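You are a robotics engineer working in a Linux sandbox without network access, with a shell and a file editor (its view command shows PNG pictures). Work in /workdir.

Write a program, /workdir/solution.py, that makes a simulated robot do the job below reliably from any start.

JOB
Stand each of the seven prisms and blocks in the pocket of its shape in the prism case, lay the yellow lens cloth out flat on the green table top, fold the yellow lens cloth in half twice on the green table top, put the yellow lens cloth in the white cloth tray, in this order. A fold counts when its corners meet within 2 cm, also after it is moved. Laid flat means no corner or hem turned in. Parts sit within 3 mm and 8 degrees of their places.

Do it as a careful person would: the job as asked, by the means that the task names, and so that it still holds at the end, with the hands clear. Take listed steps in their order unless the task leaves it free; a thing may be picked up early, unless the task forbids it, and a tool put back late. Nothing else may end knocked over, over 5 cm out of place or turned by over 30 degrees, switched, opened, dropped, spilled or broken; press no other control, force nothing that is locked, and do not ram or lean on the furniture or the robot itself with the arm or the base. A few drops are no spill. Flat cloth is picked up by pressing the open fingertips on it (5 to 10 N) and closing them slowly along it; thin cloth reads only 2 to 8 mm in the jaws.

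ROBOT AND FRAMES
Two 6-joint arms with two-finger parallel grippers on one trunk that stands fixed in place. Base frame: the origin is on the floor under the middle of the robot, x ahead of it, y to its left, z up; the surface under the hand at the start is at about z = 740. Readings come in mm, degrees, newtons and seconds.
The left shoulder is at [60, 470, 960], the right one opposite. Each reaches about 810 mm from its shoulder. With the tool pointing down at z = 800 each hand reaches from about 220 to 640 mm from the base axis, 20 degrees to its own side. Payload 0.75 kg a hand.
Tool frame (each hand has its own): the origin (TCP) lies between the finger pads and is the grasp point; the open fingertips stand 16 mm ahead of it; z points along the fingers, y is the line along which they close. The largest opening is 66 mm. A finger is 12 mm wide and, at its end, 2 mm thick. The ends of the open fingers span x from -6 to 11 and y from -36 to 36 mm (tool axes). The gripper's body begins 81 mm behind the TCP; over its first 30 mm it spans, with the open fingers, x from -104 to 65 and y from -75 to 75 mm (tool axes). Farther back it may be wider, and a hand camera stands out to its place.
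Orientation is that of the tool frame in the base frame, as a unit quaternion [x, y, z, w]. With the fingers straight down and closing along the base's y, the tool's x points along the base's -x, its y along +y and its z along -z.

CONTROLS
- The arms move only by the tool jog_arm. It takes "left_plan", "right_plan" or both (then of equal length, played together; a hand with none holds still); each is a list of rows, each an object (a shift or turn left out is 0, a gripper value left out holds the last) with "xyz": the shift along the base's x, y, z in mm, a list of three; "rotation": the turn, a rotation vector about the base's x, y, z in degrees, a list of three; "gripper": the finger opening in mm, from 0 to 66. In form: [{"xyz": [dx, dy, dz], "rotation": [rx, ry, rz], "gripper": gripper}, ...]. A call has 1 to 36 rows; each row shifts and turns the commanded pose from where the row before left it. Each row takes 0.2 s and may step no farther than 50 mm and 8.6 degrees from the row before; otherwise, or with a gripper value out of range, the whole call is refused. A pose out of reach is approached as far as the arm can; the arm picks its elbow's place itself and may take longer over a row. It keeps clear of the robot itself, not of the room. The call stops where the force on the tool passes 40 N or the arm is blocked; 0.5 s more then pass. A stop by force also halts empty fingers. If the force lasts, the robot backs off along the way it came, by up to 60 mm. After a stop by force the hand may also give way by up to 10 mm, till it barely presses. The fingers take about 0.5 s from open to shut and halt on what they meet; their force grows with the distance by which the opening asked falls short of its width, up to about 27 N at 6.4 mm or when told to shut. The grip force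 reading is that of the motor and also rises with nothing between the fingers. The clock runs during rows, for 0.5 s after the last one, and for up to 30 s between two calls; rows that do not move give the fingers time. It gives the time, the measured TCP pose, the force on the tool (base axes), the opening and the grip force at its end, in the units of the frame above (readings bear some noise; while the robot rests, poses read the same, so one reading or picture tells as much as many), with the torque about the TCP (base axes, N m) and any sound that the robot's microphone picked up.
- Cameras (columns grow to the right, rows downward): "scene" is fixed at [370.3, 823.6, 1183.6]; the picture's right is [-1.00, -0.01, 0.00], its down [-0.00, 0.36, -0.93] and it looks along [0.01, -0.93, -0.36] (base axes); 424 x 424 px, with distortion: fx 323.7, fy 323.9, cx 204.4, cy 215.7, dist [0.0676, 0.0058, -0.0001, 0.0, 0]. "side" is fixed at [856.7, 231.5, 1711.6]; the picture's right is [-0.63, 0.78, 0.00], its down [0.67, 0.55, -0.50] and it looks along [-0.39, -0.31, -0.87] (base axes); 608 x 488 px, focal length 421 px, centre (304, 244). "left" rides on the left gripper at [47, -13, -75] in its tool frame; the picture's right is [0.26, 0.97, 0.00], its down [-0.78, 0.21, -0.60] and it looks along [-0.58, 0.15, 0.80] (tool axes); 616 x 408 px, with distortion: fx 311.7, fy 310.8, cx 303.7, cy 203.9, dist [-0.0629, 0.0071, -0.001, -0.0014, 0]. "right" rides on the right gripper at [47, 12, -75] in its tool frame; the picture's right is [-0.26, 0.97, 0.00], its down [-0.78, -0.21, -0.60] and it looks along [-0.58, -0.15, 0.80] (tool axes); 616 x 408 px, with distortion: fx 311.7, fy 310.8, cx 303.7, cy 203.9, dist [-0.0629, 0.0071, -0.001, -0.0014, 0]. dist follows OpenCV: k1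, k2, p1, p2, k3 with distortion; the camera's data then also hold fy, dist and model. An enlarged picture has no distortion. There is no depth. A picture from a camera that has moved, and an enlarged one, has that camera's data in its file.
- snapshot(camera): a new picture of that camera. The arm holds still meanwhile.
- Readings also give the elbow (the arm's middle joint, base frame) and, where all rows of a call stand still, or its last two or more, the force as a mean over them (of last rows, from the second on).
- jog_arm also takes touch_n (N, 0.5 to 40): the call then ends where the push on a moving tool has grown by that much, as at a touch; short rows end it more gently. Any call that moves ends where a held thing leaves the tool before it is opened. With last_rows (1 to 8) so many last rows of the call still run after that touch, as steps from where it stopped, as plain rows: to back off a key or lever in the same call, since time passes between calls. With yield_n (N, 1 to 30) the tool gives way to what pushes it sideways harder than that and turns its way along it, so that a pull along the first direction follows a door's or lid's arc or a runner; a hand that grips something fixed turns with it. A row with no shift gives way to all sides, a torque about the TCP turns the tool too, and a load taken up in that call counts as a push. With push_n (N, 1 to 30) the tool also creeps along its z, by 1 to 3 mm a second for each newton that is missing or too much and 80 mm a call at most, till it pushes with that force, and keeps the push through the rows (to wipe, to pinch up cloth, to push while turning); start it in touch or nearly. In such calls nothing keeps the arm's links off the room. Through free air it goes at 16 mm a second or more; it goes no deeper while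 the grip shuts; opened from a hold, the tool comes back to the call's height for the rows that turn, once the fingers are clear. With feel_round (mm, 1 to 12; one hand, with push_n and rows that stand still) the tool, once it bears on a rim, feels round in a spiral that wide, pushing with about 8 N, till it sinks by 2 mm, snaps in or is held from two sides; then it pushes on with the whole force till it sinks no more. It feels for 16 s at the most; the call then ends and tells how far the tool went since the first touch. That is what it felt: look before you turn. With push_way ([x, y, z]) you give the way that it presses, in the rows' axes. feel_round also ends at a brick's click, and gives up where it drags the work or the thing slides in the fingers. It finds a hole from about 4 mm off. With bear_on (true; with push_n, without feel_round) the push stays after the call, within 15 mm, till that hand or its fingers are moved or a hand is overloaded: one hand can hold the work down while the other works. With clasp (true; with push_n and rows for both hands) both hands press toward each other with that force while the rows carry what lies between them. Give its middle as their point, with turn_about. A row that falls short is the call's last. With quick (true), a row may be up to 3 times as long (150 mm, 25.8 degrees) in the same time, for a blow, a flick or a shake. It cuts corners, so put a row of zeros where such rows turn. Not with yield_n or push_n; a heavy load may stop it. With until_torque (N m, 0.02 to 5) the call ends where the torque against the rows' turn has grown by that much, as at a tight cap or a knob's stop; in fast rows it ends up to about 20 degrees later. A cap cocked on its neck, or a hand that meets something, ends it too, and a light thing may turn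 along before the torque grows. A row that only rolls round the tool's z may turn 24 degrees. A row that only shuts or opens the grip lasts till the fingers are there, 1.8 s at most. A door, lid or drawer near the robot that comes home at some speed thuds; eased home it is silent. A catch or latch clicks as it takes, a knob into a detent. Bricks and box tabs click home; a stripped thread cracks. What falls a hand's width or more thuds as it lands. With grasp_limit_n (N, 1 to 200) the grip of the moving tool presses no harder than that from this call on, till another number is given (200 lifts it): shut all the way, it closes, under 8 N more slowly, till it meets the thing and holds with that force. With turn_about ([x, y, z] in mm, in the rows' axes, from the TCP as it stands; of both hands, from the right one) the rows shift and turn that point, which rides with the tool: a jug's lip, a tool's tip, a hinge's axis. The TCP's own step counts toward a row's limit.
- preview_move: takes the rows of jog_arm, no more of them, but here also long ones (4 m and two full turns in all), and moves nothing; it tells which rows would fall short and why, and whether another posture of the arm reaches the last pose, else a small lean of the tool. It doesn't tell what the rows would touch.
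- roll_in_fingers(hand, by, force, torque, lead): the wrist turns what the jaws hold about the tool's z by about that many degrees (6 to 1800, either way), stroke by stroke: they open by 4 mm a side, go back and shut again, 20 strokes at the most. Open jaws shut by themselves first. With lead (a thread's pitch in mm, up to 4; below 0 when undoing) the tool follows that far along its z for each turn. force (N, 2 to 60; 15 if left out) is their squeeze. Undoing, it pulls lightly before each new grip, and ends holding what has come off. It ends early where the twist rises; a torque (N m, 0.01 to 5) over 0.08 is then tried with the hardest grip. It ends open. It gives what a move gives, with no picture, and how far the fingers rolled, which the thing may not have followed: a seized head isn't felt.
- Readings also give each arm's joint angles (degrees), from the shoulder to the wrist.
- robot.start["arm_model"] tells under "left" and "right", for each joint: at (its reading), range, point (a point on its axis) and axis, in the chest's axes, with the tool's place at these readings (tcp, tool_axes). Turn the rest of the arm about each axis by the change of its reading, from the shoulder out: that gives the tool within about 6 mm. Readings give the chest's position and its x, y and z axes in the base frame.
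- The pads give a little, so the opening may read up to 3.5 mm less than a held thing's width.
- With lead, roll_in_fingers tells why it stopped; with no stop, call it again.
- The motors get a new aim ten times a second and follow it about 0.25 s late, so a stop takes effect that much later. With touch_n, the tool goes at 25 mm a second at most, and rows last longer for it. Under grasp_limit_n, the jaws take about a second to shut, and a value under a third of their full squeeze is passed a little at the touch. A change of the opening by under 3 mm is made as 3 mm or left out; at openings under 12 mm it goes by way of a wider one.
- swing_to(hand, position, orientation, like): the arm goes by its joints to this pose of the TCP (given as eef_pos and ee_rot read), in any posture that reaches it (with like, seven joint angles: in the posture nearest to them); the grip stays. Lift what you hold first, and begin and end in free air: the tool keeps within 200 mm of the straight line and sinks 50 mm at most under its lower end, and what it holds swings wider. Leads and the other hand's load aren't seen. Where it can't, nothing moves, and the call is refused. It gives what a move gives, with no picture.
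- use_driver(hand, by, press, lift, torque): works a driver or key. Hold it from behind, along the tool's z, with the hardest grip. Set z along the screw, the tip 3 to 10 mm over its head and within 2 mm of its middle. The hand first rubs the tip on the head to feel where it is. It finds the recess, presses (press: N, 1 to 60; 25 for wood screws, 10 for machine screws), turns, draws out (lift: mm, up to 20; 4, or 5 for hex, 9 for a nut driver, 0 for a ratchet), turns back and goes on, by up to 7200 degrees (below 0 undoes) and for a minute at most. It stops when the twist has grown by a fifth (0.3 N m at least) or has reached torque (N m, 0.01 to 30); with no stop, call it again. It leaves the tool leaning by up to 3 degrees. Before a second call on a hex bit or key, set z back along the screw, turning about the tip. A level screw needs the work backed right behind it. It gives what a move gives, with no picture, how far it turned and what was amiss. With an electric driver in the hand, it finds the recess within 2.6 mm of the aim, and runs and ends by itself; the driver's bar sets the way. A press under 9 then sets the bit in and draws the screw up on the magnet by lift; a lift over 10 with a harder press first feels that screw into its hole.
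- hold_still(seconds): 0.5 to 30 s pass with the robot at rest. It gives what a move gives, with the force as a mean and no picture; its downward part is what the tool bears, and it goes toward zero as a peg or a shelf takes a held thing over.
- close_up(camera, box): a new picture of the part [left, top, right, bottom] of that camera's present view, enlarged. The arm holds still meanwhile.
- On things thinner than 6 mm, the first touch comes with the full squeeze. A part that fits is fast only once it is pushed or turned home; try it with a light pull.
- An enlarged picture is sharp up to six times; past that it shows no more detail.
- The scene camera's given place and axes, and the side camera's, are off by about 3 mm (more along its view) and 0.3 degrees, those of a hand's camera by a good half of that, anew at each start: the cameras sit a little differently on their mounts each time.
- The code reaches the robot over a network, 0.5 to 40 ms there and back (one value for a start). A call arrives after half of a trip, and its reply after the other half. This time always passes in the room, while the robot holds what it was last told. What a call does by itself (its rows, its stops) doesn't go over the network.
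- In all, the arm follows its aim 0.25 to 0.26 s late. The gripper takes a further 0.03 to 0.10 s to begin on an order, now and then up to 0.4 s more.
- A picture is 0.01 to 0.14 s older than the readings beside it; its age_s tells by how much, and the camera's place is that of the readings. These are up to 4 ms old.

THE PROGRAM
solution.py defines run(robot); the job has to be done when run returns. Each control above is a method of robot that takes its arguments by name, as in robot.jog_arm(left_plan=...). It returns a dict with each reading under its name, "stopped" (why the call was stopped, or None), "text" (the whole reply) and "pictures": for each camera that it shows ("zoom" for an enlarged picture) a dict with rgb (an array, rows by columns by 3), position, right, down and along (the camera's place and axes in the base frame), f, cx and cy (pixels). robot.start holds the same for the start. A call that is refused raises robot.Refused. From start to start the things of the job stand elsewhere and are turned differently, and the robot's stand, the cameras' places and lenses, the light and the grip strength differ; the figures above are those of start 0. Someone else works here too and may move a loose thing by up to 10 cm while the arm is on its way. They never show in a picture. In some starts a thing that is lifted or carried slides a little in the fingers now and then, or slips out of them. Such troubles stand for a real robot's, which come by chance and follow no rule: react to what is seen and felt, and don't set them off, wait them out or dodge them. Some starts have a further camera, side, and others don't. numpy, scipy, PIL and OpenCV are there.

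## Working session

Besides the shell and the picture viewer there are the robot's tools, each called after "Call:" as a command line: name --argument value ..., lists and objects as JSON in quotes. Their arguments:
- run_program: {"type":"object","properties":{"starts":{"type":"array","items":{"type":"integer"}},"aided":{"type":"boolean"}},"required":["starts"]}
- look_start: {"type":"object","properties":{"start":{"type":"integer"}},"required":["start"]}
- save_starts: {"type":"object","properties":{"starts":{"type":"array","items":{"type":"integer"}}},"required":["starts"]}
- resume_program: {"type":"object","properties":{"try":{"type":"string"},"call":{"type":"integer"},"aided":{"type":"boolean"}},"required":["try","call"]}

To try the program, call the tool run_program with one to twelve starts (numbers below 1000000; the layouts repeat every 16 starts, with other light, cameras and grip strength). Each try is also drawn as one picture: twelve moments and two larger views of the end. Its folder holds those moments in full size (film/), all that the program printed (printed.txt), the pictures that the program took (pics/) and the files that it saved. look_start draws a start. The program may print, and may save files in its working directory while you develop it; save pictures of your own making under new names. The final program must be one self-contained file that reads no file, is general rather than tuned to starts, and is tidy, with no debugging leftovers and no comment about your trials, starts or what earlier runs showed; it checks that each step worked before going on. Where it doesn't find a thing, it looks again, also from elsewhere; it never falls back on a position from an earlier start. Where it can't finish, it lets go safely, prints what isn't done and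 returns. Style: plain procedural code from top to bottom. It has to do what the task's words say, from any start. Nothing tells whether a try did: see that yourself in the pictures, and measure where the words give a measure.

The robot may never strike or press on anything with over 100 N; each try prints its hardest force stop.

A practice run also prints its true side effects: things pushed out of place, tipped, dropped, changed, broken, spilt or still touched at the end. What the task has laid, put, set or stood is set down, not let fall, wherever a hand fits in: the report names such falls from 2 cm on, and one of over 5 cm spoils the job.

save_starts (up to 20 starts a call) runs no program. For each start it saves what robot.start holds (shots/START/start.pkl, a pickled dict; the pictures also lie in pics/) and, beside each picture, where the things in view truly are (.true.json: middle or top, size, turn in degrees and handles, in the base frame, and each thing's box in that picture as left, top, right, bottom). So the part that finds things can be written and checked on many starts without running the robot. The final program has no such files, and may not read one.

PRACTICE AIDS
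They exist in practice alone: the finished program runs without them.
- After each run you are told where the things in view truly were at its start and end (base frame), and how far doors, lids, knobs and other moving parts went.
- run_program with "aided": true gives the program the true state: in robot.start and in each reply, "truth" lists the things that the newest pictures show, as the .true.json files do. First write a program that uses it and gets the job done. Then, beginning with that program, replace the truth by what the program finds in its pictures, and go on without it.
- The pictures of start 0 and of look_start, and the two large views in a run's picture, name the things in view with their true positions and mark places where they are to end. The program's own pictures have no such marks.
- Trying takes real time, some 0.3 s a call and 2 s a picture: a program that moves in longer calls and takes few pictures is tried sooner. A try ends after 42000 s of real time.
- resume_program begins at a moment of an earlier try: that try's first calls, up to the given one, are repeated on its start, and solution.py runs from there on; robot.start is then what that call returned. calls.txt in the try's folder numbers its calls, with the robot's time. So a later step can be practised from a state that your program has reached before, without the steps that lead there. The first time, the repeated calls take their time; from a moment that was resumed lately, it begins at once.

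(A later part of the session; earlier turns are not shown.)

```bash
cd /workdir && cat src/30_see.py src/70_cloth.py src/80_fold.py
```

```text
# ---------------------------------------------------------------- pictures

def as_view(picture):
    """A picture free of distortion, with its camera's pose and lens."""
    rgb, focal = np.asarray(picture["rgb"]), float(picture["f"])
    centre = np.array([picture["cx"], picture["cy"]]) - 0.5
    if picture.get("dist") is not None:
        lens = np.array([[focal, 0, centre[0]], [0, picture.get("fy", focal), centre[1]], [0, 0, 1.0]])
        plain = np.array([[focal, 0, centre[0]], [0, focal, centre[1]], [0, 0, 1.0]])
        maps = cv2.initUndistortRectifyMap(lens, np.asarray(picture["dist"], float), None, plain,
                                           rgb.shape[1::-1], cv2.CV_32FC1)
        rgb = cv2.remap(rgb, *maps, cv2.INTER_CUBIC, borderMode=cv2.BORDER_REPLICATE)
    u, _, vt = np.linalg.svd(np.array([picture["right"], picture["down"], picture["along"]], float).T)
    return {"rgb": rgb.astype(np.float32), "focal": focal, "centre": centre,
            "pose": (np.array(picture["position"], float), u @ vt)}


def project(view, points):
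    local = (np.asarray(points, float) - view["pose"][0]) @ view["pose"][1]
    return local[..., :2] / np.maximum(local[..., 2:], 1e-3) * view["focal"] + view["centre"]


def on_plane(view, pixels, z):
    """Where the rays through these pixels meet the height z."""
    flat = (np.asarray(pixels, float) - view["centre"]) / view["focal"]
    rays = np.concatenate([flat, np.ones_like(flat[..., :1])], axis=-1) @ view["pose"][1].T
    return view["pose"][0] + rays * (z - view["pose"][0][2]) / np.minimum(rays[..., 2:], -1e-3)


def inside(view, pixels, border=0.0):
    height, width = view["rgb"].shape[:2]
    return np.all((pixels >= border) & (pixels <= np.array([width, height]) - 1 - border), axis=-1)


def sample(image, pixels):
    """Values of an image at a two-dimensional array of pixels; zero outside."""
    pixels = np.clip(pixels, -1e4, 1e4).astype(np.float32)
    return cv2.remap(image.astype(np.float32, copy=False), pixels[..., 0], pixels[..., 1], cv2.INTER_LINEAR)


def bare_view(camera):
    """What a camera would see now, without taking the picture."""
    view = dict(world["lenses"][camera])
    if camera in HANDS:
        view["pose"] = compose(tool(camera), camera_mount(camera))
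    return view


def look(camera, around=None):
    """Take a picture, enlarged on the points `around` if any are given."""
    whole, box = bare_view(camera), None
    if around is not None:
        size, pixels = np.array(whole["rgb"].shape[1::-1]), project(whole, around)
        low, high = np.clip(pixels.min(axis=0), 0, size), np.clip(pixels.max(axis=0), 0, size)
        half = size * max(((high - low) / size).max(), 1 / 6) / 2
        middle = np.clip((low + high) / 2, half, size - half)
        if half[0] < 0.42 * size[0]:
            box = [int(round(v)) for v in np.r_[middle - half, middle + half]]
    if box is None:
        view = as_view(world["robot"].snapshot(camera=camera)["pictures"][camera])
    else:
        view = as_view(world["robot"].close_up(camera=camera, box=box)["pictures"]["zoom"])
    view["camera"] = camera
    if camera in HANDS:
        view.update(pose=whole["pose"], q=world[camera]["q"].copy(), opening=opening(camera))
    return view


def grid_on(low, high, step, z):
    """Points on a level plane: rows run along y, columns along x."""
    x, y = np.meshgrid(np.arange(low[0], high[0], step), np.arange(low[1], high[1], step))
    return np.stack([x, y, np.full_like(x, z)], axis=-1)


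def edge_normals(view, points, tangents):
    """Pixels of points on edges, and the edges' normals in the picture."""
    pixels = project(view, points)
    along = unit(project(view, points + 0.1 * tangents) - pixels)
    return pixels, np.c_[-along[:, 1], along[:, 0]]


def edge_slopes(view, points, normals, pivot):
    """How far points move along their normals, in pixels, for a shift (mm) and turn (degrees) about `pivot`."""
    position, R = view["pose"]
    local = (points - position) @ R
    depth = local[:, 2:]
    per_mm = np.c_[normals, -(normals * local[:, :2]).sum(axis=1, keepdims=True) / depth] @ R.T * view["focal"] / depth
    return np.c_[per_mm, np.radians(np.cross(points - pivot, per_mm))]


def strongest_step(strength, offsets):
    """For each row of edge strengths: the offset of its peak, to a fraction of a pixel, and the peak's height."""
    peak, height = strength.argmax(axis=1), strength.max(axis=1)
    close = np.abs(offsets - offsets[peak][:, None]) < 1.6
    weight = np.clip(strength - 0.6 * height[:, None], 0, None) * close + 1e-9
    return (weight * offsets).sum(axis=1) / weight.sum(axis=1), height * (peak > 0) * (peak < len(offsets) - 1)


def robust_step(slopes, misses, scale, prior, step=0.0):
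    """Least squares that shrugs off misses well beyond `scale`. Gives the step and its information."""
    step = step + np.zeros(slopes.shape[1])
    for width in (3.0, 2.0, 1.4, 1.0, 1.0):
        weight = 1.0 / (1.0 + ((misses - slopes @ step) / (width * scale)) ** 2) ** 2
        information = slopes.T @ (slopes * weight[:, None]) + prior
        step = np.linalg.solve(information, slopes.T @ (weight * misses))
    return step, information


def nudged(pose, step):
    return pose[0] + step[:3], to_matrix(step[3:]) @ pose[1]


def viewpoint(hand, target, distance, direction, pixel=(300, 150), roll=None):
    """Joints that put `target` at that pixel of the hand's camera, seen as nearly as possible from
    `distance` along `direction`. `roll` asks for a heading of the tool. None if there are none."""
    lens, mount, best = world["lenses"][hand], camera_mount(hand), (np.inf, None)
    ray = mount[1] @ unit(np.r_[(np.array(pixel) - lens["centre"]) / lens["focal"], 1.0])
    away = unit(lifted(target - world[hand]["shoulder"], 0.0))
    for give in (0.0, 0.15, 0.3, 0.5, 0.8, 1.2):
        sight = unit(unit(direction) + give * away)
        base = Rotation.align_vectors([sight], [ray])[0].as_matrix()
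        for spin in range(0, 360, 20):
            R = to_matrix(sight * spin) @ base
            pose = (target - sight * distance * (1 + 0.3 * give) - R @ mount[0], R)
            q = posture_for(hand, pose, margin=3.0)
            if q is None or lowest_point(pose) < TABLE_Z + 75.0 or pose[0][0] < 240.0:
                continue
            cost = 200.0 * give + 0.25 * np.abs(q - world[hand]["q"]).max() + 0.1 * abs(q[3])
            cost += 0.0 if roll is None else abs(wrap(heading(R[:, 1]) - 90.0 - roll))
            best = min(best, (cost, q), key=lambda option: option[0])
    return best[1]


# ---------------------------------------------------------------- seeing the cloth and the tray

CLOTH_SIDE, TRAY_SIDE, TRAY_HEIGHT = 300.0, 210.0, 25.0
MAP_STEP = 2.0
MAP = grid_on((150, -800), (950, 600), MAP_STEP, TABLE_Z + 1.5)
SQUARE = np.array([[1.0, 1], [-1, 1], [-1, -1], [1, -1]]) / 2


def cloth_mask(view):
    r, g, b = np.moveaxis(cv2.GaussianBlur(view["rgb"], (0, 0), 0.6) + 4.0, -1, 0).clip(1.0)
    return (r * g > 3.0 * b * b) & (r > 0.9 * g) & (r < 1.55 * g) & (g > 35)


def largest_patch(mask):
    labels = ndimage.label(mask)[0]
    return ndimage.binary_fill_holes(labels == 1 + np.bincount(labels.ravel(), minlength=2)[1:].argmax())


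def depth_in(region):
    """How far each cell of the map lies inside a region; below zero outside it."""
    inner, outer = (cv2.distanceTransform(part.astype(np.uint8), cv2.DIST_L2, 5) for part in (region, ~region))
    return (inner - outer - np.where(region, 0.5, -0.5)).clip(-500, 500) * MAP_STEP


def map_at(values, points):
    cells = (np.asarray(points, float)[..., :2] - MAP[0, 0, :2]) / MAP_STEP
    return ndimage.map_coordinates(values, [cells[..., 1], cells[..., 0]], order=1, mode="nearest")


def region_of(polygon):
    cells = (np.asarray(polygon)[:, :2] - MAP[0, 0, :2]) / MAP_STEP * 16
    return cv2.fillPoly(np.zeros(MAP.shape[:2], np.uint8), [cells.round().astype(np.int32)], 1, shift=4) > 0


def outline_of(region):
    """Points round a region of the map, counter-clockwise and 2 mm apart."""
    contours = cv2.findContours(region.astype(np.uint8), cv2.RETR_EXTERNAL, cv2.CHAIN_APPROX_NONE)[0]
    line = max(contours, key=len)[::-1, 0] * MAP_STEP + MAP[0, 0, :2]
    line = ndimage.gaussian_filter1d(line, 0.8, axis=0, mode="wrap")
    line = np.r_[line, line[:1]]
    marks = np.r_[0.0, np.cumsum(np.linalg.norm(np.diff(line, axis=0), axis=1))]
    return np.array([np.interp(np.arange(0.0, marks[-1] - 1.0, 2.0), marks, axis) for axis in line.T]).T


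def rectangle(place, length, width):
    """The corners of a level rectangle round a pose, counter-clockwise from its far left one."""
    return apply(place, np.c_[SQUARE * [length, width], np.zeros(4)])


def swing_all(goals, floor=TABLE_Z + 70.0, grip=66.0):
    """Take hands through free air to their joints, together."""
    tracks = {hand: swing_track(hand, q, floor, ()) for hand, q in goals.items()}
    follow(pace(tracks, 45.0), {hand: [grip] for hand in goals})
    return all(gap(tool(hand), tool_at(hand, q))[0] < 15.0 or swing(hand, q, floor) for hand, q in goals.items())


def watch(target, hands=HANDS, distance=470.0, tilt=18.0):
    """Pictures of a spot of the table, taken by these hands from high above."""
    goals = {}
    for hand in hands:
        outward = heading(lifted(target, 0.0) - world[hand]["shoulder"])
        q = viewpoint(hand, lifted(target, TABLE_Z), distance, sight_line(outward, tilt), (310, 170), outward)
        if q is not None:
            goals[hand] = q
    return [look(hand) for hand in goals] if goals and swing_all(goals) else []


def chart(views):
    """Maps of the cloth, of the bare table and of all that the views show."""
    yellow, seen = share_seen(views, [cloth_mask(view) for view in views], MAP)
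    green = share_seen(views, [table_and_glass(view)[0] for view in views], MAP)[0]
    return largest_patch(yellow > np.maximum(0.3, 1.1 * green)), green > 0.3, seen > 0.5


def find_tray(views):
    """The pose of the tray's floor, by matching a white square on the green; None if the views do not show it."""
    greens = [table_and_glass(view)[0] for view in views]
    whites = [(view["rgb"].min(axis=2) > 85) & ~green & ~cloth_mask(view) for view, green in zip(views, greens)]
    white, green = (share_seen(views, masks, MAP + (TRAY_HEIGHT - 4.0) * UP)[0] for masks in (whites, greens))
    evidence, half, best = np.float32(white * (MAP[..., 0] > 200.0) - green), 90, (0.0, None)
    for yaw in np.arange(-45.0, 45.0, 1.5):
        pattern = np.zeros((2 * half + 1, 2 * half + 1), np.float32)
        for side, value in ((TRAY_SIDE + 40.0, -1.0), (TRAY_SIDE, 1.0), (TRAY_SIDE - 70.0, 0.3)):
            corners = (SQUARE @ turn(2, yaw)[:2, :2].T * side / MAP_STEP + half) * 16
            cv2.fillPoly(pattern, [corners.round().astype(np.int32)], value, shift=4)
        _, score, _, (x, y) = cv2.minMaxLoc(cv2.filter2D(evidence, -1, pattern / np.abs(pattern).sum()))
        if score > best[0]:
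            best = (score, (lifted(MAP[y, x], TABLE_Z + 3.0), turn(2, yaw)))
    return best[1] if best[0] > 0.4 else None


def corners_along(outline):
    """The convex corners of an outline, each with its place, inward bisector and angle."""
    def angles(reach):
        ahead, behind = np.roll(outline, -reach, axis=0) - outline, np.roll(outline, reach, axis=0) - outline
        return np.degrees(np.arctan2(behind[:, 1], behind[:, 0]) - np.arctan2(ahead[:, 1], ahead[:, 0])) % 360, ahead

    wide, ahead = angles(14)
    fine = angles(6)[0]
    blunt = wide + fine
    peaks = np.flatnonzero((blunt == ndimage.minimum_filter1d(blunt, 21, mode="wrap")) & (wide < 150))
    return [{"index": k, "at": outline[k], "inward": heading(ahead[k]) + wide[k] / 2, "angle": wide[k],
             "doubt": abs(wide[k] - 92.0) + 0.7 * abs(fine[k] - 98.0)} for k in peaks]


def in_the_way(corners):
    """How far the tray has to go to the right, along its own side, to leave room for a cloth with these corners."""
    return (-(corners - world["tray"][0]) @ world["tray"][1][:, 1]).max(axis=-1) + TRAY_SIDE / 2 + 28.0


def choose_place(length, width):
    """The pose at which a rectangle of cloth has room, within reach of both hands; the tray may have to give way."""
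    room = depth_in(world["free"] | (MAP[..., 1] < world["tray"][0][1] + 160.0) & (MAP[..., 0] > 235.0))
    clear = depth_in(~region_of(rectangle(world["case"], *2 * CASE_HALF[:2])))
    middles, best = grid_on((380, -250), (520, 200), 5.0, TABLE_Z).reshape(-1, 1, 3), (np.inf, None)
    for yaw in range(-30, 31, 5):
        corners = rectangle((np.zeros(3), turn(2, yaw)), length, width)
        rim = middles + along_outline(corners[:, :2], 20.0, 0.0)[0]
        nearest, push = map_at(clear, rim).min(axis=1), in_the_way(middles + corners)
        cost = 2.0 * (18.0 - map_at(room, rim).min(axis=1)).clip(0) + 0.4 * abs(yaw)
        cost += 3.0 * (25.0 - nearest).clip(0) + 0.4 * (55.0 - nearest).clip(0)
        cost += 0.3 * (20.0 - map_at(clear, rim + 60.0 * bearing(yaw)).min(axis=1)).clip(0)
        cost += 3.0 * (250.0 - rim[..., 0].min(axis=1)).clip(0) + np.where(push > 0, 12.0 + 0.1 * push, 0.0)
        for hand, own in zip(HANDS, (corners[:2], corners[2:])):
            reach = np.linalg.norm((middles + own - world[hand]["shoulder"])[..., :2], axis=2).max(axis=1)
            cost += 0.1 * (reach - 560.0).clip(0) + 0.4 * (reach - 670.0).clip(0) + 10.0 * (reach - 715.0).clip(0)
        best = min(best, (cost.min(), (middles[cost.argmin(), 0], turn(2, yaw))), key=lambda option: option[0])
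    return best[1]


# ---------------------------------------------------------------- handling the cloth

TIP = np.array([0.0, 0.0, 16.0])
PINCH_GAPE, PINCH_DEPTH, PINCH_ROLL = 32.0, 22.0, 6.0


def tip(hand):
    return apply(tool(hand), TIP)


def tip_pose(point, yaw, lean):
    """The pose that puts the fingertips over a point, their lowest edge at its height."""
    R = pointing(yaw, lean)
    return point + UP * 6.0 * abs(R[2, 0]) - R @ TIP, R


def effort(hand, pose):
    """Joints for a pose and how awkward they are; (None, inf) out of reach."""
    q = posture_for(hand, pose)
    if q is None:
        return None, np.inf
    return q, 1.5 * max(0.0, 48.0 - q[2]) + max(0.0, 40.0 - q[4]) + 0.1 * abs(q[3]) + 0.3 * max(0.0, abs(q[5]) - 100.0)


def arm_points(hand, q):
    """Points on a hand's body and its forearm."""
    pose, (_, elbow, wrist) = tool_at(hand, q), chain(hand, q)
    forearm = [box_corners(point, [25.0] * 3) for point in np.linspace(wrist, elbow, 6)]
    return np.concatenate([apply(pose, BODY_CORNERS), apply(pose, BODY[:, 0]), [apply(pose, TIP)], *forearm])


def apart(joints):
    """How much room two hands at these joints leave each other."""
    if len(joints) < 2:
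        return np.inf
    return min(clearance(tool_at(a, joints[a]), PINCH_GAPE, arm_points(b, joints[b])) for a, b in (HANDS, HANDS[::-1]))


def things():
    """Points on the tray's rim, on the case and on the prisms."""
    rim = along_outline(SQUARE * TRAY_SIDE, 6.0, 0.0)[0]
    return np.concatenate([apply(world["tray"], rim + z * UP) for z in (8.0, TRAY_HEIGHT - 3.0)] + [obstacles(None)])


def stances(hand, options, gape=0.0):
    """From (point, yaw, lean, cost), the ways in which a hand can have its fingertips there; the best first."""
    ways, points = [], things()
    for point, yaw, lean, cost in options:
        pose = tip_pose(point, yaw, lean)
        q, awkward = effort(hand, pose)
        if q is not None:
            room = clearance(pose, gape, points[np.abs(points - pose[0]).max(axis=1) < 170.0])
            cost += awkward + 0.25 * abs(lean - 15.0) + 3.0 * max(0.0, 14.0 - room)
            ways += [{"cost": cost, "point": point, "yaw": yaw, "lean": lean, "q": q}] * bool(room > 4.0)
    return sorted(ways, key=lambda way: way["cost"])


def joint_stance(options):
    """The best choice from each hand's stances that keeps the hands apart, or None."""
    choices = itertools.product(*(ways[:20] for ways in options.values()))
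    for choice in sorted(choices, key=lambda ways: sum(way["cost"] for way in ways))[:120]:
        if apart({hand: way["q"] for hand, way in zip(options, choice)}) > 35.0:
            return dict(zip(options, choice))
    return None


def pinch_point(corner, closing):
    """Where the middle between the fingertips goes: one of them on the corner, the other just beside it."""
    aside = np.sin(np.radians(corner["inward"] - closing)) * 12.0 * bearing(closing + 90.0)
    return lifted(corner["at"], TABLE_Z) + aside + (PINCH_DEPTH - PINCH_GAPE / 2) * bearing(closing)


def pinch_stances(hand, corner, across=None):
    """Stances for pinching a corner, if possible closing along `across`."""
    options = []
    for off, side, lean in itertools.product(range(-48, 49, 12), (-90, 90), (0, 15, 30, 40, 47)):
        closing = corner["inward"] + off
        cost = 0.1 * abs(off) + (0.0 if across is None else 0.3 * abs(wrap(closing - across, 180.0)))
        options.append((pinch_point(corner, closing), wrap(closing + side), lean, cost))
    return [dict(way, corner=corner) for way in stances(hand, options, PINCH_GAPE)]


def has_cloth(hand):
    return opening(hand) > 0.8


def pinch_pose(way, height):
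    """A stance's pose at a height, rolled so that the outer fingertip meets the table."""
    closing = way["corner"]["inward"] + wrap(way["yaw"] + 90.0 - way["corner"]["inward"], 180.0)
    R = to_matrix(PINCH_ROLL * bearing(closing - 90.0)) @ pointing(way["yaw"], way["lean"])
    height += 6.0 * abs(R[2, 0]) + PINCH_GAPE / 2 * abs(R[2, 1])
    return pinch_point(way["corner"], closing) + height * UP - R @ TIP, R


def hover(chosen):
    """Hold each hand over its stance, so that its camera has the spot in plain view."""
    goals = {}
    for hand, way in chosen.items():
        back = (35.0 + 60.0 * np.tan(np.radians(way["lean"]))) * bearing(way["yaw"])
        goals[hand] = joints_for(hand, tip_pose(way["point"] + 70.0 * UP - back, way["yaw"], way["lean"]), way["q"], 0.5)
    return all(q is not None for q in goals.values()) and swing_all(goals, TABLE_Z + 65.0)


def sharpened(corner, view):
    """A corner as a close view shows it; None if the cloth's outline is not there."""
    cloth, green, _ = chart([view])
    if not cloth.any():
        return None
    outline = outline_of(cloth)
    free = map_at(depth_in(green), outline) > -8.0
    away = np.linalg.norm(outline - corner["at"], axis=1) + 1e3 * ~free
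    same = [other["index"] for other in corners_along(outline)
            if away[other["index"]] < 22.0 and abs(wrap(other["inward"] - corner["inward"])) < 35.0]
    index = min(same, key=away.__getitem__) if same else away.argmin()
    return dict(corner, at=outline[index]) if away[index] < 25.0 else None


def pinch(chosen):
    """Press the open fingertips on the cloth's corners and close them. Tells whether all hands have got it."""
    def poses(height):
        return {hand: pinch_pose(way, height) for hand, way in chosen.items()}

    if not hover(chosen):
        return False
    for hand, way in chosen.items():
        way["corner"] = sharpened(way["corner"], look(hand))
        world[hand]["stance"] = way
    if any(way["corner"] is None for way in chosen.values()):
        return False
    high, low = poses(45.0), poses(12.0)
    move({hand: [shifted(high[hand], -0.5 * way["lean"] * bearing(way["yaw"])), low[hand]] for hand, way in chosen.items()},
         15.0, {hand: PINCH_GAPE for hand in chosen})
    if not settle(poses(7.0), 1.5, 2) and max(gap(tool(hand), pose)[0] for hand, pose in poses(7.0).items()) > 15.0:
        return False
    move({hand: [pose] for hand, pose in poses(-3.0).items()}, 4.0)
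    rows = [{"gripper": float(g)} for g in np.r_[[PINCH_GAPE] * 2, np.linspace(PINCH_GAPE, 0.0, 8)[1:], 0.0]]
    take_readings(world["robot"].jog_arm(push_n=7.0, push_way=[0, 0, -1], **{hand + "_plan": rows for hand in chosen}))
    if world["readings"]["stopped"]:
        set_grips({hand: 0.0 for hand in chosen})
    return all(has_cloth(hand) for hand in chosen)


def plan_way(ways, yaws, start):
    """Poses that lead the fingertips through points, near the headings wished for, with the hands leaning as their
    reach needs. Gives them and the last stances, or None."""
    poses, last = {hand: [] for hand in ways}, start
    for k in range(len(next(iter(ways.values())))):
        choices = {}
        for hand, way in ways.items():
            yaw, lean, most = last[hand]["yaw"], last[hand]["lean"], min(47.0 + 0.4 * (way[k][2] - TABLE_Z), 85.0)
            choices[hand] = stances(hand, [
                (way[k], yaw + spin, lean + tilt, 0.15 * (abs(spin) + abs(tilt)) + 0.4 * abs(wrap(yaw + spin - yaws[hand][k])))
                for spin in (-45, -30, -15, -5, 0, 5, 15, 30, 45) for tilt in (-40, -25, -12, -5, 0, 5, 12, 25, 40)
                if -20.0 < lean + tilt <= most])
        last = joint_stance(choices)
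        if last is None:
            return None
        for hand, way in last.items():
            poses[hand].append(tip_pose(way["point"], way["yaw"], way["lean"]))
    return poses, last


def lead(ways, yaws, speed=25.0):
    """Lead the fingertips through points. Tells whether they got through, still holding the cloth."""
    plan = plan_way(ways, yaws, {hand: world[hand]["stance"] for hand in ways})
    if plan is None:
        return False
    for hand in ways:
        world[hand]["stance"] = plan[1][hand]
    return move(plan[0], speed) and all(has_cloth(hand) for hand in ways)


def lead_bar(hands, steps, speed=25.0):
    """Lead the line between the fingertips through steps of (middle, heading from right to left, length)."""
    sides = {hand: (0.0 if len(hands) == 1 else 0.5 if hand == "left" else -0.5) for hand in hands}
    ways = {hand: [middle + side * length * bearing(angle) for middle, angle, length in steps]
            for hand, side in sides.items()}
    return lead(ways, {hand: [angle - 180.0 * (hand == "left") for _, angle, _ in steps] for hand in hands}, speed)


def bar(hands):
    line = tip(hands[0]) - tip(hands[-1])
    return (tip(hands[0]) + tip(hands[-1])) / 2, heading(line) if len(hands) > 1 else 45.0, np.linalg.norm(line)


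def stretch(middle, angle, length, most):
    """Draw the hands apart till the cloth holds them back. Gives the length at which it is just taut."""
    while length < most and lead_bar(HANDS, [(middle, angle, length + 10.0)], 10.0):
        length += 10.0
        if bar(HANDS)[2] < length - 6.0:
            taut, lag = bar(HANDS)[2], length - bar(HANDS)[2]
            lead_bar(HANDS, [(middle, angle, taut - lag - 8.0)], 10.0)
            return taut - 8.0
    return length


def release(hands, gape=30.0):
    set_grips({hand: gape for hand in hands}, 3)
    move({hand: [shifted(tool(hand), 35.0 * UP - 25.0 * tool(hand)[1][:, 2])] for hand in hands}, 10.0)


def lay_down(place, most):
    """Lift the pinched cloth till it hangs, draw it taut, and trail it onto the table toward the robot."""
    (middle, angle, length), out, hands = bar(HANDS), place[1][:, 0], HANDS
    top, across = lifted(place[0] + 70.0 * out, TABLE_Z + 360.0), heading(out) + 90.0
    rise = [(lifted(middle + t * (top - middle), TABLE_Z + z), angle + t * wrap(across - angle), length - 8.0)
            for t, z in ((0.0, 50), (0.1, 130), (0.25, 220), (0.5, 300), (0.75, 350), (1.0, 360))]
    if not lead_bar(hands, rise):
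        return False
    length = stretch(top, across, length - 8.0, most)
    near = place[0] - (CLOTH_SIDE / 2 - 15.0) * out
    fall = [(lifted(near + x * out, TABLE_Z + z), across, length) for x, z in (
        (290, 360), (345, 340), (335, 290), (270, 230), (200, 165), (130, 100), (60, 40), (20, 14), (0, 7))]
    return lead_bar(hands, fall)


def trail(hand, place):
    """Lift the cloth by one hand till it hangs free, and trail it onto the table as a strip."""
    first, blocked = tip(hand), cKDTree(things()[:, :2])
    side, best = 1.0 if hand == "left" else -1.0, (np.inf, None)
    for angle, aside in itertools.product(range(-50, 51, 10), range(-120, 121, 30)):
        out, near = bearing(angle), apply(place, [-CLOTH_SIDE / 2 + 30.0, aside, 0.0])
        room = blocked.query((near + np.outer(np.arange(0, 451, 25), out))[:, :2])[0].min()
        reach = np.linalg.norm((near + 450.0 * out - world[hand]["shoulder"])[:2])
        cost = (130.0 - room).clip(0) + 0.5 * max(0.0, reach - 660.0) + 0.2 * abs((near + 150.0 * out)[1])
        best = min(best, (cost, (near, out)), key=lambda option: option[0])
    near, out = best[1]
    top = lifted(near + 400.0 * out, TABLE_Z + 450.0)
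    rise = [lifted(first + t * (top - first), TABLE_Z + z) for t, z in ((0, 60), (0, 180), (0.1, 300), (0.3, 420), (0.7, 450))]
    fall = [lifted(near + x * out, TABLE_Z + z) for x, z in (
        (400, 450), (440, 440), (410, 400), (320, 300), (220, 200), (120, 100), (40, 25), (0, 7))]
    return lead({hand: rise + fall}, {hand: [heading(out) - 70.0 * side] * len(rise + fall)}) and (near, out)


def rest(hand):
    return posture_for(hand, (world[hand]["shoulder"] + [280.0, 0.0, 60.0], pointing(0.0, 15.0)))


def push_tray(distance):
    """Slide the tray along its own side, to the right or (below zero) back, with the open right fingers."""
    way = -world["tray"][1][:, 1] * np.sign(distance)
    first, last = (lifted(world["tray"][0] + (travel - TRAY_SIDE / 2) * way, TABLE_Z + 8.0) for travel in (-28.0, abs(distance) - 11.0))
    for lean, side in itertools.product((0, 15, -15, 30), (0, 180)):
        poses = [tip_pose(point, heading(way) + side, lean) for point in (first + 60.0 * UP, first, last, last - 15.0 * way + 60.0 * UP)]
        joints = [posture_for("right", pose) for pose in poses]
        if all(q is not None for q in joints) and np.ptp(joints, axis=0).max() < 60.0:
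            return swing("right", joints[0], grip=60.0) and all(move({"right": [pose]}, 10.0) for pose in poses[1:])
    return False
```

```bash
cd /workdir && cat dev/cl.py dev/e23.py dev/hooks.py dev/trace.py dev/top.py dev/cv.py dev/pin.py dev/e22.py
```

```text
trace('calibrate_arm','pinch','lay_down','stretch','push_tray','trail',args=0)
def own():
    t=TRUTH.get('yellow lens cloth'); return t and (np.array(t['own_corners']).astype(int).tolist(),t['lies_open'],t['top_z'])
def forces(): return np.array([world['readings'][h+'_force'] for h in HANDS]).round(1).tolist()
_pw=plan_way
def plan_way(*a):
    r=_pw(*a)
    if r is None: log('NO PLAN',_short(list(a[0].values())[0]))
    return r
def shape(target,hands=HANDS):
    world['tag']='watch'; views=watch(target,hands); world['tag']=None
    cloth,green,seen=chart(views); o=outline_of(cloth); cs=corners_along(o); log('watch area',cloth.sum()*4/9e4,own()); log('  corners',[(c['at'].round().astype(int).tolist(),round(c['angle']),round(c['doubt'])) for c in cs])
    return o,cs,cloth.sum()*4/9e4
def st(ch): return ch and {h:(w['point'].round().tolist()[:2],round(w['yaw']),w['lean'],round(w['cost'])) for h,w in ch.items()}
def prepare(robot):
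    wake_up(robot); locate_case(); swing('right',rest('right'),grip=66.)
    calibrate_arm('left',['left']); swing('left',rest('left')); calibrate_arm('right',['left','right'])
    log(np.array([s['misfit'] for s in world['sightings']]).round(1))
    for n in OUTLINES:
        if n in TRUTH: world['loose'][n]=(np.array(TRUTH[n]['centre']),np.eye(3))
    world['tag']='survey'; views=watch(np.array([420,-350,0]),['right'])+watch(np.array([420,30,0])); world['tag']=None
    world['tray']=find_tray(views); log('tray',_short(world['tray']),TRUTH['white cloth tray']['centre'],TRUTH['white cloth tray']['yaw'])
    cloth,green,seen=chart(views); world['free']=ndimage.binary_closing(green|cloth|~seen,np.ones((3,3)))
    world['place']=choose_place(300,300); need=in_the_way(rectangle(world['place'],300,300)); log('place',_short(world['place']),need)
    world['cloth at']=MAP[cloth].mean(axis=0)
    if need>0:
        swing('left',rest('left')); push_tray(need+5); world['tray']=find_tray(watch(world['tray'][0]-need*world['tray'][1][:,1],['right'])); log('tray',_short(world['tray']))
    checkpoint('cal')

def held():
    T=np.array(TRUTH['yellow lens cloth']['own_corners']); return {h:(int(np.linalg.norm(T-tip(h),axis=1).argmin()),round(np.linalg.norm(T-tip(h),axis=1).min())) for h in HANDS if has_cloth(h) and opening(h)<15}
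def choose(o,cs,area,known,last):
    for c in cs:
        if any(np.linalg.norm(c['at']-k[:2])<30 for k in known): c['doubt']=min(c['doubt'],30)*0.3
    cands=[]; good=sorted(cs,key=lambda c:c['doubt'])
    for a in good[:3]:
        if a['doubt']>25: continue
        d=np.linalg.norm(o-a['at'],axis=1); extra=[]
        for k in np.flatnonzero((d<290)!=(np.roll(d,1)<290)):
            extra.append({'at':o[k],'inward':heading(o[(k+8)%len(o)]-o[k-8])+90,'doubt':65.,'angle':180})
        for b in cs+extra:
            dd=np.linalg.norm(a['at']-b['at'])
            if 185<dd<365:
                again=last is not None and all(min(np.linalg.norm(c['at']-l[:2]) for l in last)<45 for c in (a,b))
                cands.append((a['doubt']+min(b['doubt'],60)+0.1*max(0,295-dd)+0.6*max(0,dd-308)+100*again,a,b))
    cands.sort(key=lambda x:x[0]); pick_=None
    if area>0.27 or np.linalg.norm(np.ptp(o,axis=0))>380:
      for s,a,b in cands[:5]:
        for l,r in((a,b),(b,a)):
            ac=heading(l['at']-r['at'])+90
            if abs(wrap(ac-180))>125 or (pick_ and s>pick_[0]): continue
            ch=joint_stance({'left':pinch_stances('left',l,ac),'right':pinch_stances('right',r,ac)})
            t=ch and s+0.2*sum(w['cost'] for w in ch.values())+0.1*abs(wrap(ac-180))
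            if ch and (pick_ is None or t<pick_[0]): pick_=(t,ch)
    if pick_ and pick_[0]<130: log('pair cost',pick_[0]); return pick_[1]
    for c in good:
        for h in ('right','left'):
            ch=joint_stance({h:pinch_stances(h,c)})
            if ch: return ch
def main(robot):
    prepare(robot); place=world['place']; known=[]; last=None; out=None; at=world['cloth at']; hands=['right']
    swing('left',rest('left'))
    for it in range(7):
        o,cs,area=shape(at,hands); checkpoint('w%d'%it)
        if TRUTH['yellow lens cloth']['lies_open']>.97 or it==6: break
        if out is not None:
            k=(o@out[:2]).argmax(); known.append(o[k])
            if len(last)==1 and (o[k]-last[0][:2])@out[:2]>380: known+=last
        ch=choose(o,cs,area,known,last); log('CHOSE',st(ch),[(w['corner']['at'].round().tolist(),round(w['corner']['doubt'])) for w in ch.values()])
        for h in HANDS:
            if h not in ch: swing(h,rest(h))
        known=[]; out=None; last=None
        if pinch(ch):
            if len(ch)==1:
                r=trail(list(ch)[0],place); out=r[1] if r else None
            else: out=place[1][:,0] if lay_down(place,400) else None
            look(list(ch)[0]); log('HELD',held()); last=[tip(h) for h in ch]; at=place[0]+[30,0,0]; hands=HANDS
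            known=[tip(h) for h,w in ch.items() if w['corner']['doubt']<10]
        release(list(ch))
def run(robot): dev_run(robot,main)


# ================= DEV HOOKS (not in the final program)
import pickle as _pk, time as _tm, traceback as _tb
_out=[]; VIEWS=[]; MOVES=[]; TRUTH={}
def log(*a):
    if not _out: _out.append(open('out.txt','w'))
    np.set_printoptions(precision=2,suppress=True,linewidth=200)
    _out[0].write('[%d %.0fs] '%(_Rob.n,world.get('readings',{}).get('clock',0))+' '.join(('%.2f'%x if isinstance(x,float) else str(x)) for x in a)+'\n'); _out[0].flush()
class _Rob:
    n=0
    def __init__(s,r): s.r=r; s.start=r.start; s.Refused=r.Refused; s.note(r.start)
    def note(s,o):
        for t in o.get('truth') or []: TRUTH[t['name']]=t
    def __getattr__(s,name):
        def f(**k):
            o=getattr(s.r,name)(**k); _Rob.n+=1; s.note(o)
            if o.get('stopped'): log('STOPPED',name,o['stopped'][:150])
            for key in o:
                if 'short' in key: log('SHORT',key,str(o[key])[:150])
            return o
        return f
_look=look
def look(camera,around=None):
    v=_look(camera,around); v['n']=_Rob.n
    VIEWS.append(dict(v,rgb=cv2.imencode('.png',v['rgb'].astype(np.uint8))[1],tag=world.get('tag'),truth=dict(TRUTH)))
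    return v
_follow=follow
def follow(paths,grips=None,**o):
    before={h:(world[h]['q'].copy(),world[h]['slack'].copy()) for h in paths}
    r=_follow(paths,grips,**o)
    for h in paths: MOVES.append((h,before[h],np.array(paths[h]),world[h]['q'].copy(),r,o))
    return r
def dump():
    _pk.dump(dict(views=VIEWS,moves=MOVES,world={k:v for k,v in world.items() if k not in('robot','readings')},truth=TRUTH,ckpt=CKPT),open('log.pkl','wb'))
def dev_run(robot,fn):
    try: fn(_Rob(robot))
    except Exception: log(_tb.format_exc()); print("EXC",_tb.format_exc()[-200:])
    finally: log('cpu',_tm.process_time()); dump()
CKPT={}
def checkpoint(name):
    w={k:v for k,v in world.items() if k not in('robot','surveyed','lenses')}
    w['readings']={k:v for k,v in w['readings'].items() if k not in('pictures','truth')}
    w['lenses']={c:dict(v,rgb=v['rgb'].shape) for c,v in world['lenses'].items()}
    CKPT[name]=(_Rob.n,_pk.dumps(w)); log('CHECKPOINT',name,_Rob.n)
def restore(robot,blob):
    import base64,zlib
    n,b=_pk.loads(zlib.decompress(base64.b64decode(blob))); world.update(_pk.loads(b)); _Rob.n=n; world['robot']=robot
    for v in world['lenses'].values(): v['rgb']=np.zeros(v['rgb'],np.float32)
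def _short(x):
    if isinstance(x,tuple) and len(x)==2 and isinstance(x[0],np.ndarray) and x[0].shape==(3,) and getattr(x[1],'shape',0)==(3,3):
        return '<%s tilt%.0f yaw%.0f>'%(np.round(x[0],1).tolist(),np.degrees(np.arccos(np.clip(x[1][2,2],-1,1))),heading(x[1][:,0]))
    if isinstance(x,(tuple,list)): return '('+', '.join(_short(y) for y in x[:6])+')'
    if isinstance(x,dict): return 'view' if 'rgb' in x else '{'+', '.join(k[:6]+':'+_short(v) for k,v in x.items())+'}'
    if isinstance(x,np.ndarray): return str(np.round(x,1).tolist()) if x.size<13 else 'arr'+str(x.shape)
    if isinstance(x,(float,np.floating)): return '%.2f'%x
    return str(x)[:40]
_depth=[0]
def trace(*names,args=3):
    for n in names:
        def mk(n,f):
            def g(*a,**k):
                _depth[0]+=1
                try: r=f(*a,**k)
                finally: _depth[0]-=1
                log('  '*_depth[0]+n,_short(a[:args]),'->',_short(r),'open %.1f %.1f'%(opening('left'),opening('right')))
                return r
            return g
        globals()[n]=mk(n,globals()[n])
# top.py cols width run...  : top-down crops of every watch, with true corners
exec(open('/workdir/dev/off.py').read())
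cols,w=int(sys.argv[1]),int(sys.argv[2]); ims=[]
for run in sys.argv[3:]:
    L=load(run); groups=[]
    for v in L['views']:
        if v['tag']=='watch':
            if groups and v['n']==groups[-1][-1]['n']+1: groups[-1].append(v)
            else: groups.append([v])
    row=[]
    for g in groups:
        vs=[dec(v) for v in g]; cloth=chart(vs)[0]; P=MAP[cloth][:,:2]; c=(P.min(0)+P.max(0))/2
        G=grid_on(c-230,c+230,1.25,741.5); acc=0; ws=0
        for v in vs[::-1]:
            px=project(v,G); wt=sample(~finger_mask(v),px)[...,None]*(1 if v is vs[-1] else .01); acc=acc+wt*sample(v['rgb'],px); ws=ws+wt
        im=acc/np.maximum(ws,1e-6); m=im.mean(); im=np.ascontiguousarray(((im-m)*1.4+135).clip(0,255).astype(np.uint8).transpose(1,0,2)[::-1,::-1])
        px=lambda p:(int((c[1]+230-p[1])/1.25),int((c[0]+230-p[0])/1.25))
        for k in corners_along(outline_of(cloth)): cv2.circle(im,px(k['at']),7,(0,0,255),1)
        T=g[-1]['truth'].get('yellow lens cloth')
        if T:
            for k,p in enumerate(T['own_corners']): cv2.circle(im,px(p),3,(255,0,0),-1); cv2.putText(im,str(k),(px(p)[0]+6,px(p)[1]),0,.6,(200,0,0),2)
        cv2.putText(im,'%s %d'%(run[9:],g[-1]['n']),(3,20),0,.7,(0,0,0),2); row.append(im)
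    while len(row)%cols: row.append(row[0]*0)
    ims+=row
show(ims,cols,w)
# cv.py out cols width run:from:to ...   (views from the log, non-calibration)
exec(open('/workdir/dev/off.py').read())
cols,w=int(sys.argv[1]),int(sys.argv[2]); ims=[]
for spec in sys.argv[3:]:
    run,a,b=spec.split(':'); L=load(run)
    for v in L['views']:
        if int(a)<=v['n']<=int(b):
            im=u8(dec(v)); cv2.putText(im,'%s %d %s'%(run[4:],v['n'],v['camera']),(5,22),0,.7,(255,0,255),2); ims.append(im)
show(ims,cols,w); print(len(ims))
def rolled(point,yaw,lean,outward,roll,gape):
    R=to_matrix(roll*np.cross(UP,bearing(outward)))@pointing(yaw,lean)
    return point+UP*(6.0*abs(R[2,0])+0.5*gape*abs(R[2,1]))-R@TIP,R
def local_corner(hand,at):
    v=look(hand); cloth=chart([v])[0]; cs=corners_along(outline_of(cloth))
    return min(cs,key=lambda c:np.linalg.norm(c['at']-at[:2])+0.3*abs(c['angle']-90))
def trial(hand,c,gape,inner,roll,force=7.,stay=0.,off=0.,lean=15,rowsn=8,pull=15.):
    """inner: depth of the inner fingertip from the corner along the closing line"""
    def geo(c):
        closing=c['inward']+off; base=lifted(c['at'],TABLE_Z)+(9.0*bearing(c['inward']-np.sign(off)*45) if off else 0)
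        rad=heading(base-world[hand]['shoulder']); yaw=min((closing+90,closing-90),key=lambda y:abs(wrap(y-rad)))
        return closing,yaw,base+(inner-gape/2)*bearing(closing)
    closing,yaw,p=geo(c)
    P=lambda z:rolled(p+z*UP,yaw,lean,closing+180,roll,gape)
    for lean in (15,25,35,45):
        if effort(hand,shifted(P(40),-40*P(0)[1][:,2]))[1]<25: break
    swing(hand,posture_for(hand,shifted(P(40),-40*P(0)[1][:,2])),TABLE_Z+50,grip=66.)
    c=local_corner(hand,c['at']); closing,yaw,p=geo(c)
    move({hand:[P(10)]},15.,{hand:gape}); settle({hand:P(6)},1.2,2); move({hand:[P(-3)]},4.)
    t0=tip(hand); world['tag']='t'; look(hand,box_corners(tip(hand),[35,35,10]))
    gs=np.r_[[gape]*2,np.linspace(gape,0,rowsn+1)[1:],0.]; d=-np.diff(np.r_[gape,gs])
    rows=[{'gripper':float(g),'xyz':(bearing(closing)*stay*k/2).tolist()} for g,k in zip(gs,d)]
    c0=world['readings']['clock']
    opts=dict(push_n=force,push_way=[0,0,-1]) if force else {}
    take_readings(world['robot'].jog_arm(**opts,**{hand+'_plan':rows})); o1=opening(hand); t1=tip(hand); c1=world['readings']['clock']
    if world['readings']['stopped']: set_grips({hand:0.})
    look(hand,box_corners(tip(hand),[35,35,10]))
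    move({hand:[shifted(tool(hand),45*UP)]},10.); look(hand,box_corners(tip(hand),[35,35,10])); world['tag']=None
    T=np.array(TRUTH['yellow lens cloth']['own_corners']); k=np.linalg.norm(T-tip(hand),axis=1).argmin()
    log('TRIAL',(gape,inner,roll,force,stay,off),'lean',lean,'open',o1,opening(hand),'time',c1-c0,'start err',t0-p,'drift',t1-t0,'corner-tip',T[k]-tip(hand))
    ok=has_cloth(hand)
    if ok:
        goal=lifted(c['at'],TABLE_Z+5)-pull*bearing(c['inward'] if pull<50 else 105)
        move({hand:[shifted(tool(hand),goal-tip(hand)+15*UP)]},10.); move({hand:[shifted(tool(hand),goal-tip(hand))]},10.); rel=tip(hand)
        release([hand]); set_grips({hand:66.}); c=local_corner(hand,goal); log('    released: corner-tip',c['at']-rel[:2],'along inward',(c['at']-rel[:2])@bearing(c['inward'])[:2],'angle',c['angle'])
    else:
        set_grips({hand:66.}); move({hand:[shifted(tool(hand),25*UP)]},10.); c=local_corner(hand,c['at'])
    return ok,c
def main(robot):
    restore(robot,BLOB); swing('left',rest('left'))
    c={'at':np.array([510.,55]),'inward':150.,'angle':90}
    c=local_corner('right',c['at']); log(c); c['inward']=140
    for k in range(3):
        ok,c=trial('right',c,36,20,6,pull=130.)
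        if ok: break
    checkpoint('open')
    for v in [(36,20,6),(36,20,6,7.,1.),(36,20,12),(36,28,6),(22,30,0),(30,38,0),(36,20,25),(36,20,6,0.),(50,25,6),(26,14,8)]:
        ok,c=trial('right',c,*v,pull=5.)
def run(robot): dev_run(robot,main)
```

```bash
cd /workdir && cat dev/off.py; ls runs | tail -12; python3 dev/top.py 7 260 runs/025_start7 runs/025_start12 runs/025_start13; cat runs/025_start13/out.txt | cut -c1-220 | tail -90
```

```text
import glob,pickle,sys,time,json
exec(''.join(open(f).read() for f in sorted(glob.glob('/workdir/src/*.py'))))
np.set_printoptions(precision=2,suppress=True,linewidth=200)
class Fake:
    def __init__(s,n): s.start=pickle.load(open(f'/workdir/shots/{n%16}/start.pkl','rb'))
def truth0(n): return {t['name']:t for t in json.load(open(f'/workdir/shots/{n%16}/pics/000_side.true.json'))['things']}
def load(run):
    L=pickle.load(open(f'/workdir/runs/{run}/log.pkl','rb')); world.update(L['world'])
    return L
def dec(v): return dict(v,rgb=cv2.imdecode(v['rgb'],1).astype(np.float32))
def show(ims,cols,w=None,fn='/workdir/v/a.png'):
    ims=[np.clip(i,0,255).astype(np.uint8) for i in ims]; ims=[np.dstack([i]*3) if i.ndim==2 else i for i in ims]
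    w=w or 1800//cols; h=int(w*ims[0].shape[0]/ims[0].shape[1]); o=[]
    for im in ims:
        s=min(w/im.shape[1],h/im.shape[0]); im=cv2.resize(im,None,fx=s,fy=s,interpolation=cv2.INTER_AREA)[:h,:w]; b=np.zeros((h,w,3),np.uint8); b[:im.shape[0],:im.shape[1]]=im; o.append(b)
    while len(o)%cols: o.append(np.zeros((h,w,3),np.uint8))
    cv2.imwrite(fn,np.vstack([np.hstack(o[i:i+cols]) for i in range(0,len(o),cols)])[:,:,::-1])
def draw_prism(im,view,name,pose,col=(255,0,0)):
    fr=wire_frame(name,1.5); w=edges_in_sight(fr,apply(inverse(pose),view['pose'][0]))
    for p in project(view,apply(pose,fr[0][w>0])): cv2.circle(im,(int(p[0]*8),int(p[1]*8)),6,col,-1,cv2.LINE_AA,3)
    return im
def u8(v): return np.ascontiguousarray(np.clip(v['rgb'],0,255).astype(np.uint8))
020_start1
020_start12
020_start7
021_start1
021_start12
021_start7
022_start12
023_start12
024_start12
025_start12
025_start13
025_start7
[21 32s] calibrate_arm () -> True open 65.9 65.9
[36 62s] calibrate_arm () -> True open 65.9 65.9
[36 62s] [3.  2.5 1.7 1.9 2.9 2.7 1.9 2.1 1.5 6.2 5.1 1.7 1.1 2.4 3.3 2.2]
[41 68s] tray <[366.0, -218.0, 743.0] tilt0 yaw6> [368.0, -220.0, 752.0] -85.00
[41 68s] place <[415.0, 75.0, 740.0] tilt0 yaw5> -0.68
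[41 68s] CHECKPOINT cal 41
[44 74s] watch area 0.20 ([[575, -217, 741], [640, -278, 741], [683, -424, 741], [572, -355, 741]], 0.22, 795.0)
[44 74s]   corners [([692, -415], 89, 9), ([650, -276], 139, 69), ([622, -187], 108, 50), ([578, -178], 94, 12), ([573, -350], 111, 34), ([642, -423], 113, 35)]
[44 74s] CHECKPOINT w0 44
[44 74s] CHOSE {'right': ([683.0, -412.0], 20, 15, 4)} [([692.0, -415.0], 9)]
[51 90s] pinch () -> True open 65.9 5.5
[52 90s] STOPPED jog_arm stopped in row 5 (right hand): the held thing left the tool; the commanded pose is now the measured one
[52 92s] trail () -> False open 65.9 0.0
[53 92s] HELD {}
[58 99s] watch area 0.18 ([[575, -217, 741], [642, -279, 741], [690, -424, 741], [573, -360, 741]], 0.23, 794.0)
[58 99s]   corners [([689, -408], 94, 13), ([623, -199], 123, 48), ([578, -184], 86, 12), ([604, -363], 124, 40), ([613, -370], 119, 29), ([655, -422], 114, 33)]
[58 99s] CHECKPOINT w1 58
[58 99s] CHOSE {'right': ([680.0, -406.0], 30, 15, 4)} [([689.0, -408.0], 4)]
[66 114s] pinch () -> False open 65.9 0.0
[71 122s] watch area 0.19 ([[575, -217, 741], [644, -284, 741], [690, -421, 741], [570, -370, 741]], 0.24, 792.0)
[71 122s]   corners [([694, -398], 69, 28), ([627, -204], 124, 54), ([578, -187], 85, 12), ([574, -321], 136, 49), ([654, -421], 109, 21)]
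[71 122s] CHECKPOINT w2 71
[71 122s] CHOSE {'right': ([581.0, -192.0], 32, 15, 0)} [([578.0, -187.0], 12)]
[79 137s] pinch () -> False open 65.9 0.0
[84 144s] watch area 0.18 ([[588, -217, 741], [645, -286, 741], [690, -421, 741], [570, -369, 741]], 0.24, 790.0)
[84 144s]   corners [([658, -418], 109, 32), ([693, -401], 68, 37), ([686, -374], 146, 68), ([645, -224], 132, 66), ([601, -191], 103, 17), ([580, -323], 149, 90)]
[84 144s] CHECKPOINT w3 84
[84 144s] CHOSE {'right': ([602.0, -196.0], 11, 15, 1)} [([601.0, -191.0], 17)]
[91 162s] pinch () -> True open 65.9 2.7
[93 170s] STOPPED jog_arm stopped in row 16 (right hand): the held thing left the tool; the commanded pose is now the measured one
[93 174s] trail () -> False open 65.9 0.0
[94 174s] HELD {}
[99 180s] watch area 0.37 ([[304, 141, 772], [519, -27, 758], [551, -110, 741], [443, 48, 741]], 0.41, 772.0)
[99 180s]   corners [([543, -103], 90, 3), ([554, 13], 101, 17), ([307, 163], 81, 12)]
[99 180s] CHECKPOINT w4 99
[99 180s] pair cost 45.06
[99 180s] CHOSE {'left': ([313.0, 155.0], -18, 0, 14), 'right': ([543.0, 11.0], 49, 30, 34)} [([307.0, 163.0], 12), ([554.0, 13.0], 17)]
[107 189s] STOPPED jog_arm stopped in row 7 (right hand): the held thing left the tool; the commanded pose is now the measured one
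[108 197s] pinch () -> False open 2.0 0.0
[113 204s] watch area 0.39 ([[298, 139, 741], [527, -30, 756], [551, -115, 741], [444, 48, 741]], 0.43, 769.0)
[113 204s]   corners [([545, -108], 93, 4), ([559, 13], 102, 18), ([300, 143], 100, 20)]
[113 204s] CHECKPOINT w5 113
[113 204s] pair cost 55.88
[113 204s] CHOSE {'left': ([310.0, 139.0], -56, 0, 18), 'right': ([548.0, 10.0], 51, 30, 36)} [([300.0, 143.0], 20), ([559.0, 13.0], 18)]
[121 220s] pinch () -> True open 1.6 2.7
[125 229s]   stretch () -> 267.45 open 1.6 2.0
[126 236s] lay_down () -> True open 1.6 2.0
[127 236s] HELD {'left': (0, 13), 'right': (1, 12)}
[132 247s] watch area 0.73 ([[263, 194, 753], [288, -86, 741], [538, -7, 755], [428, 256, 741]], 0.76, 764.0)
[132 247s]   corners [([339, -76], 139, 82), ([536, -5], 98, 6), ([423, 256], 103, 22), ([263, 195], 114, 36), ([290, -85], 92, 12)]
[132 247s] CHECKPOINT w6 132
[132 247s] cpu 9.97Traceback (most recent call last):
  File "/workdir/dev/top.py", line 5, in <module>
    L=load(run); groups=[]
  File "<string>", line 8, in load
FileNotFoundError: [Errno 2] No such file or directory: '/workdir/runs/runs/025_start7/log.pkl'
```

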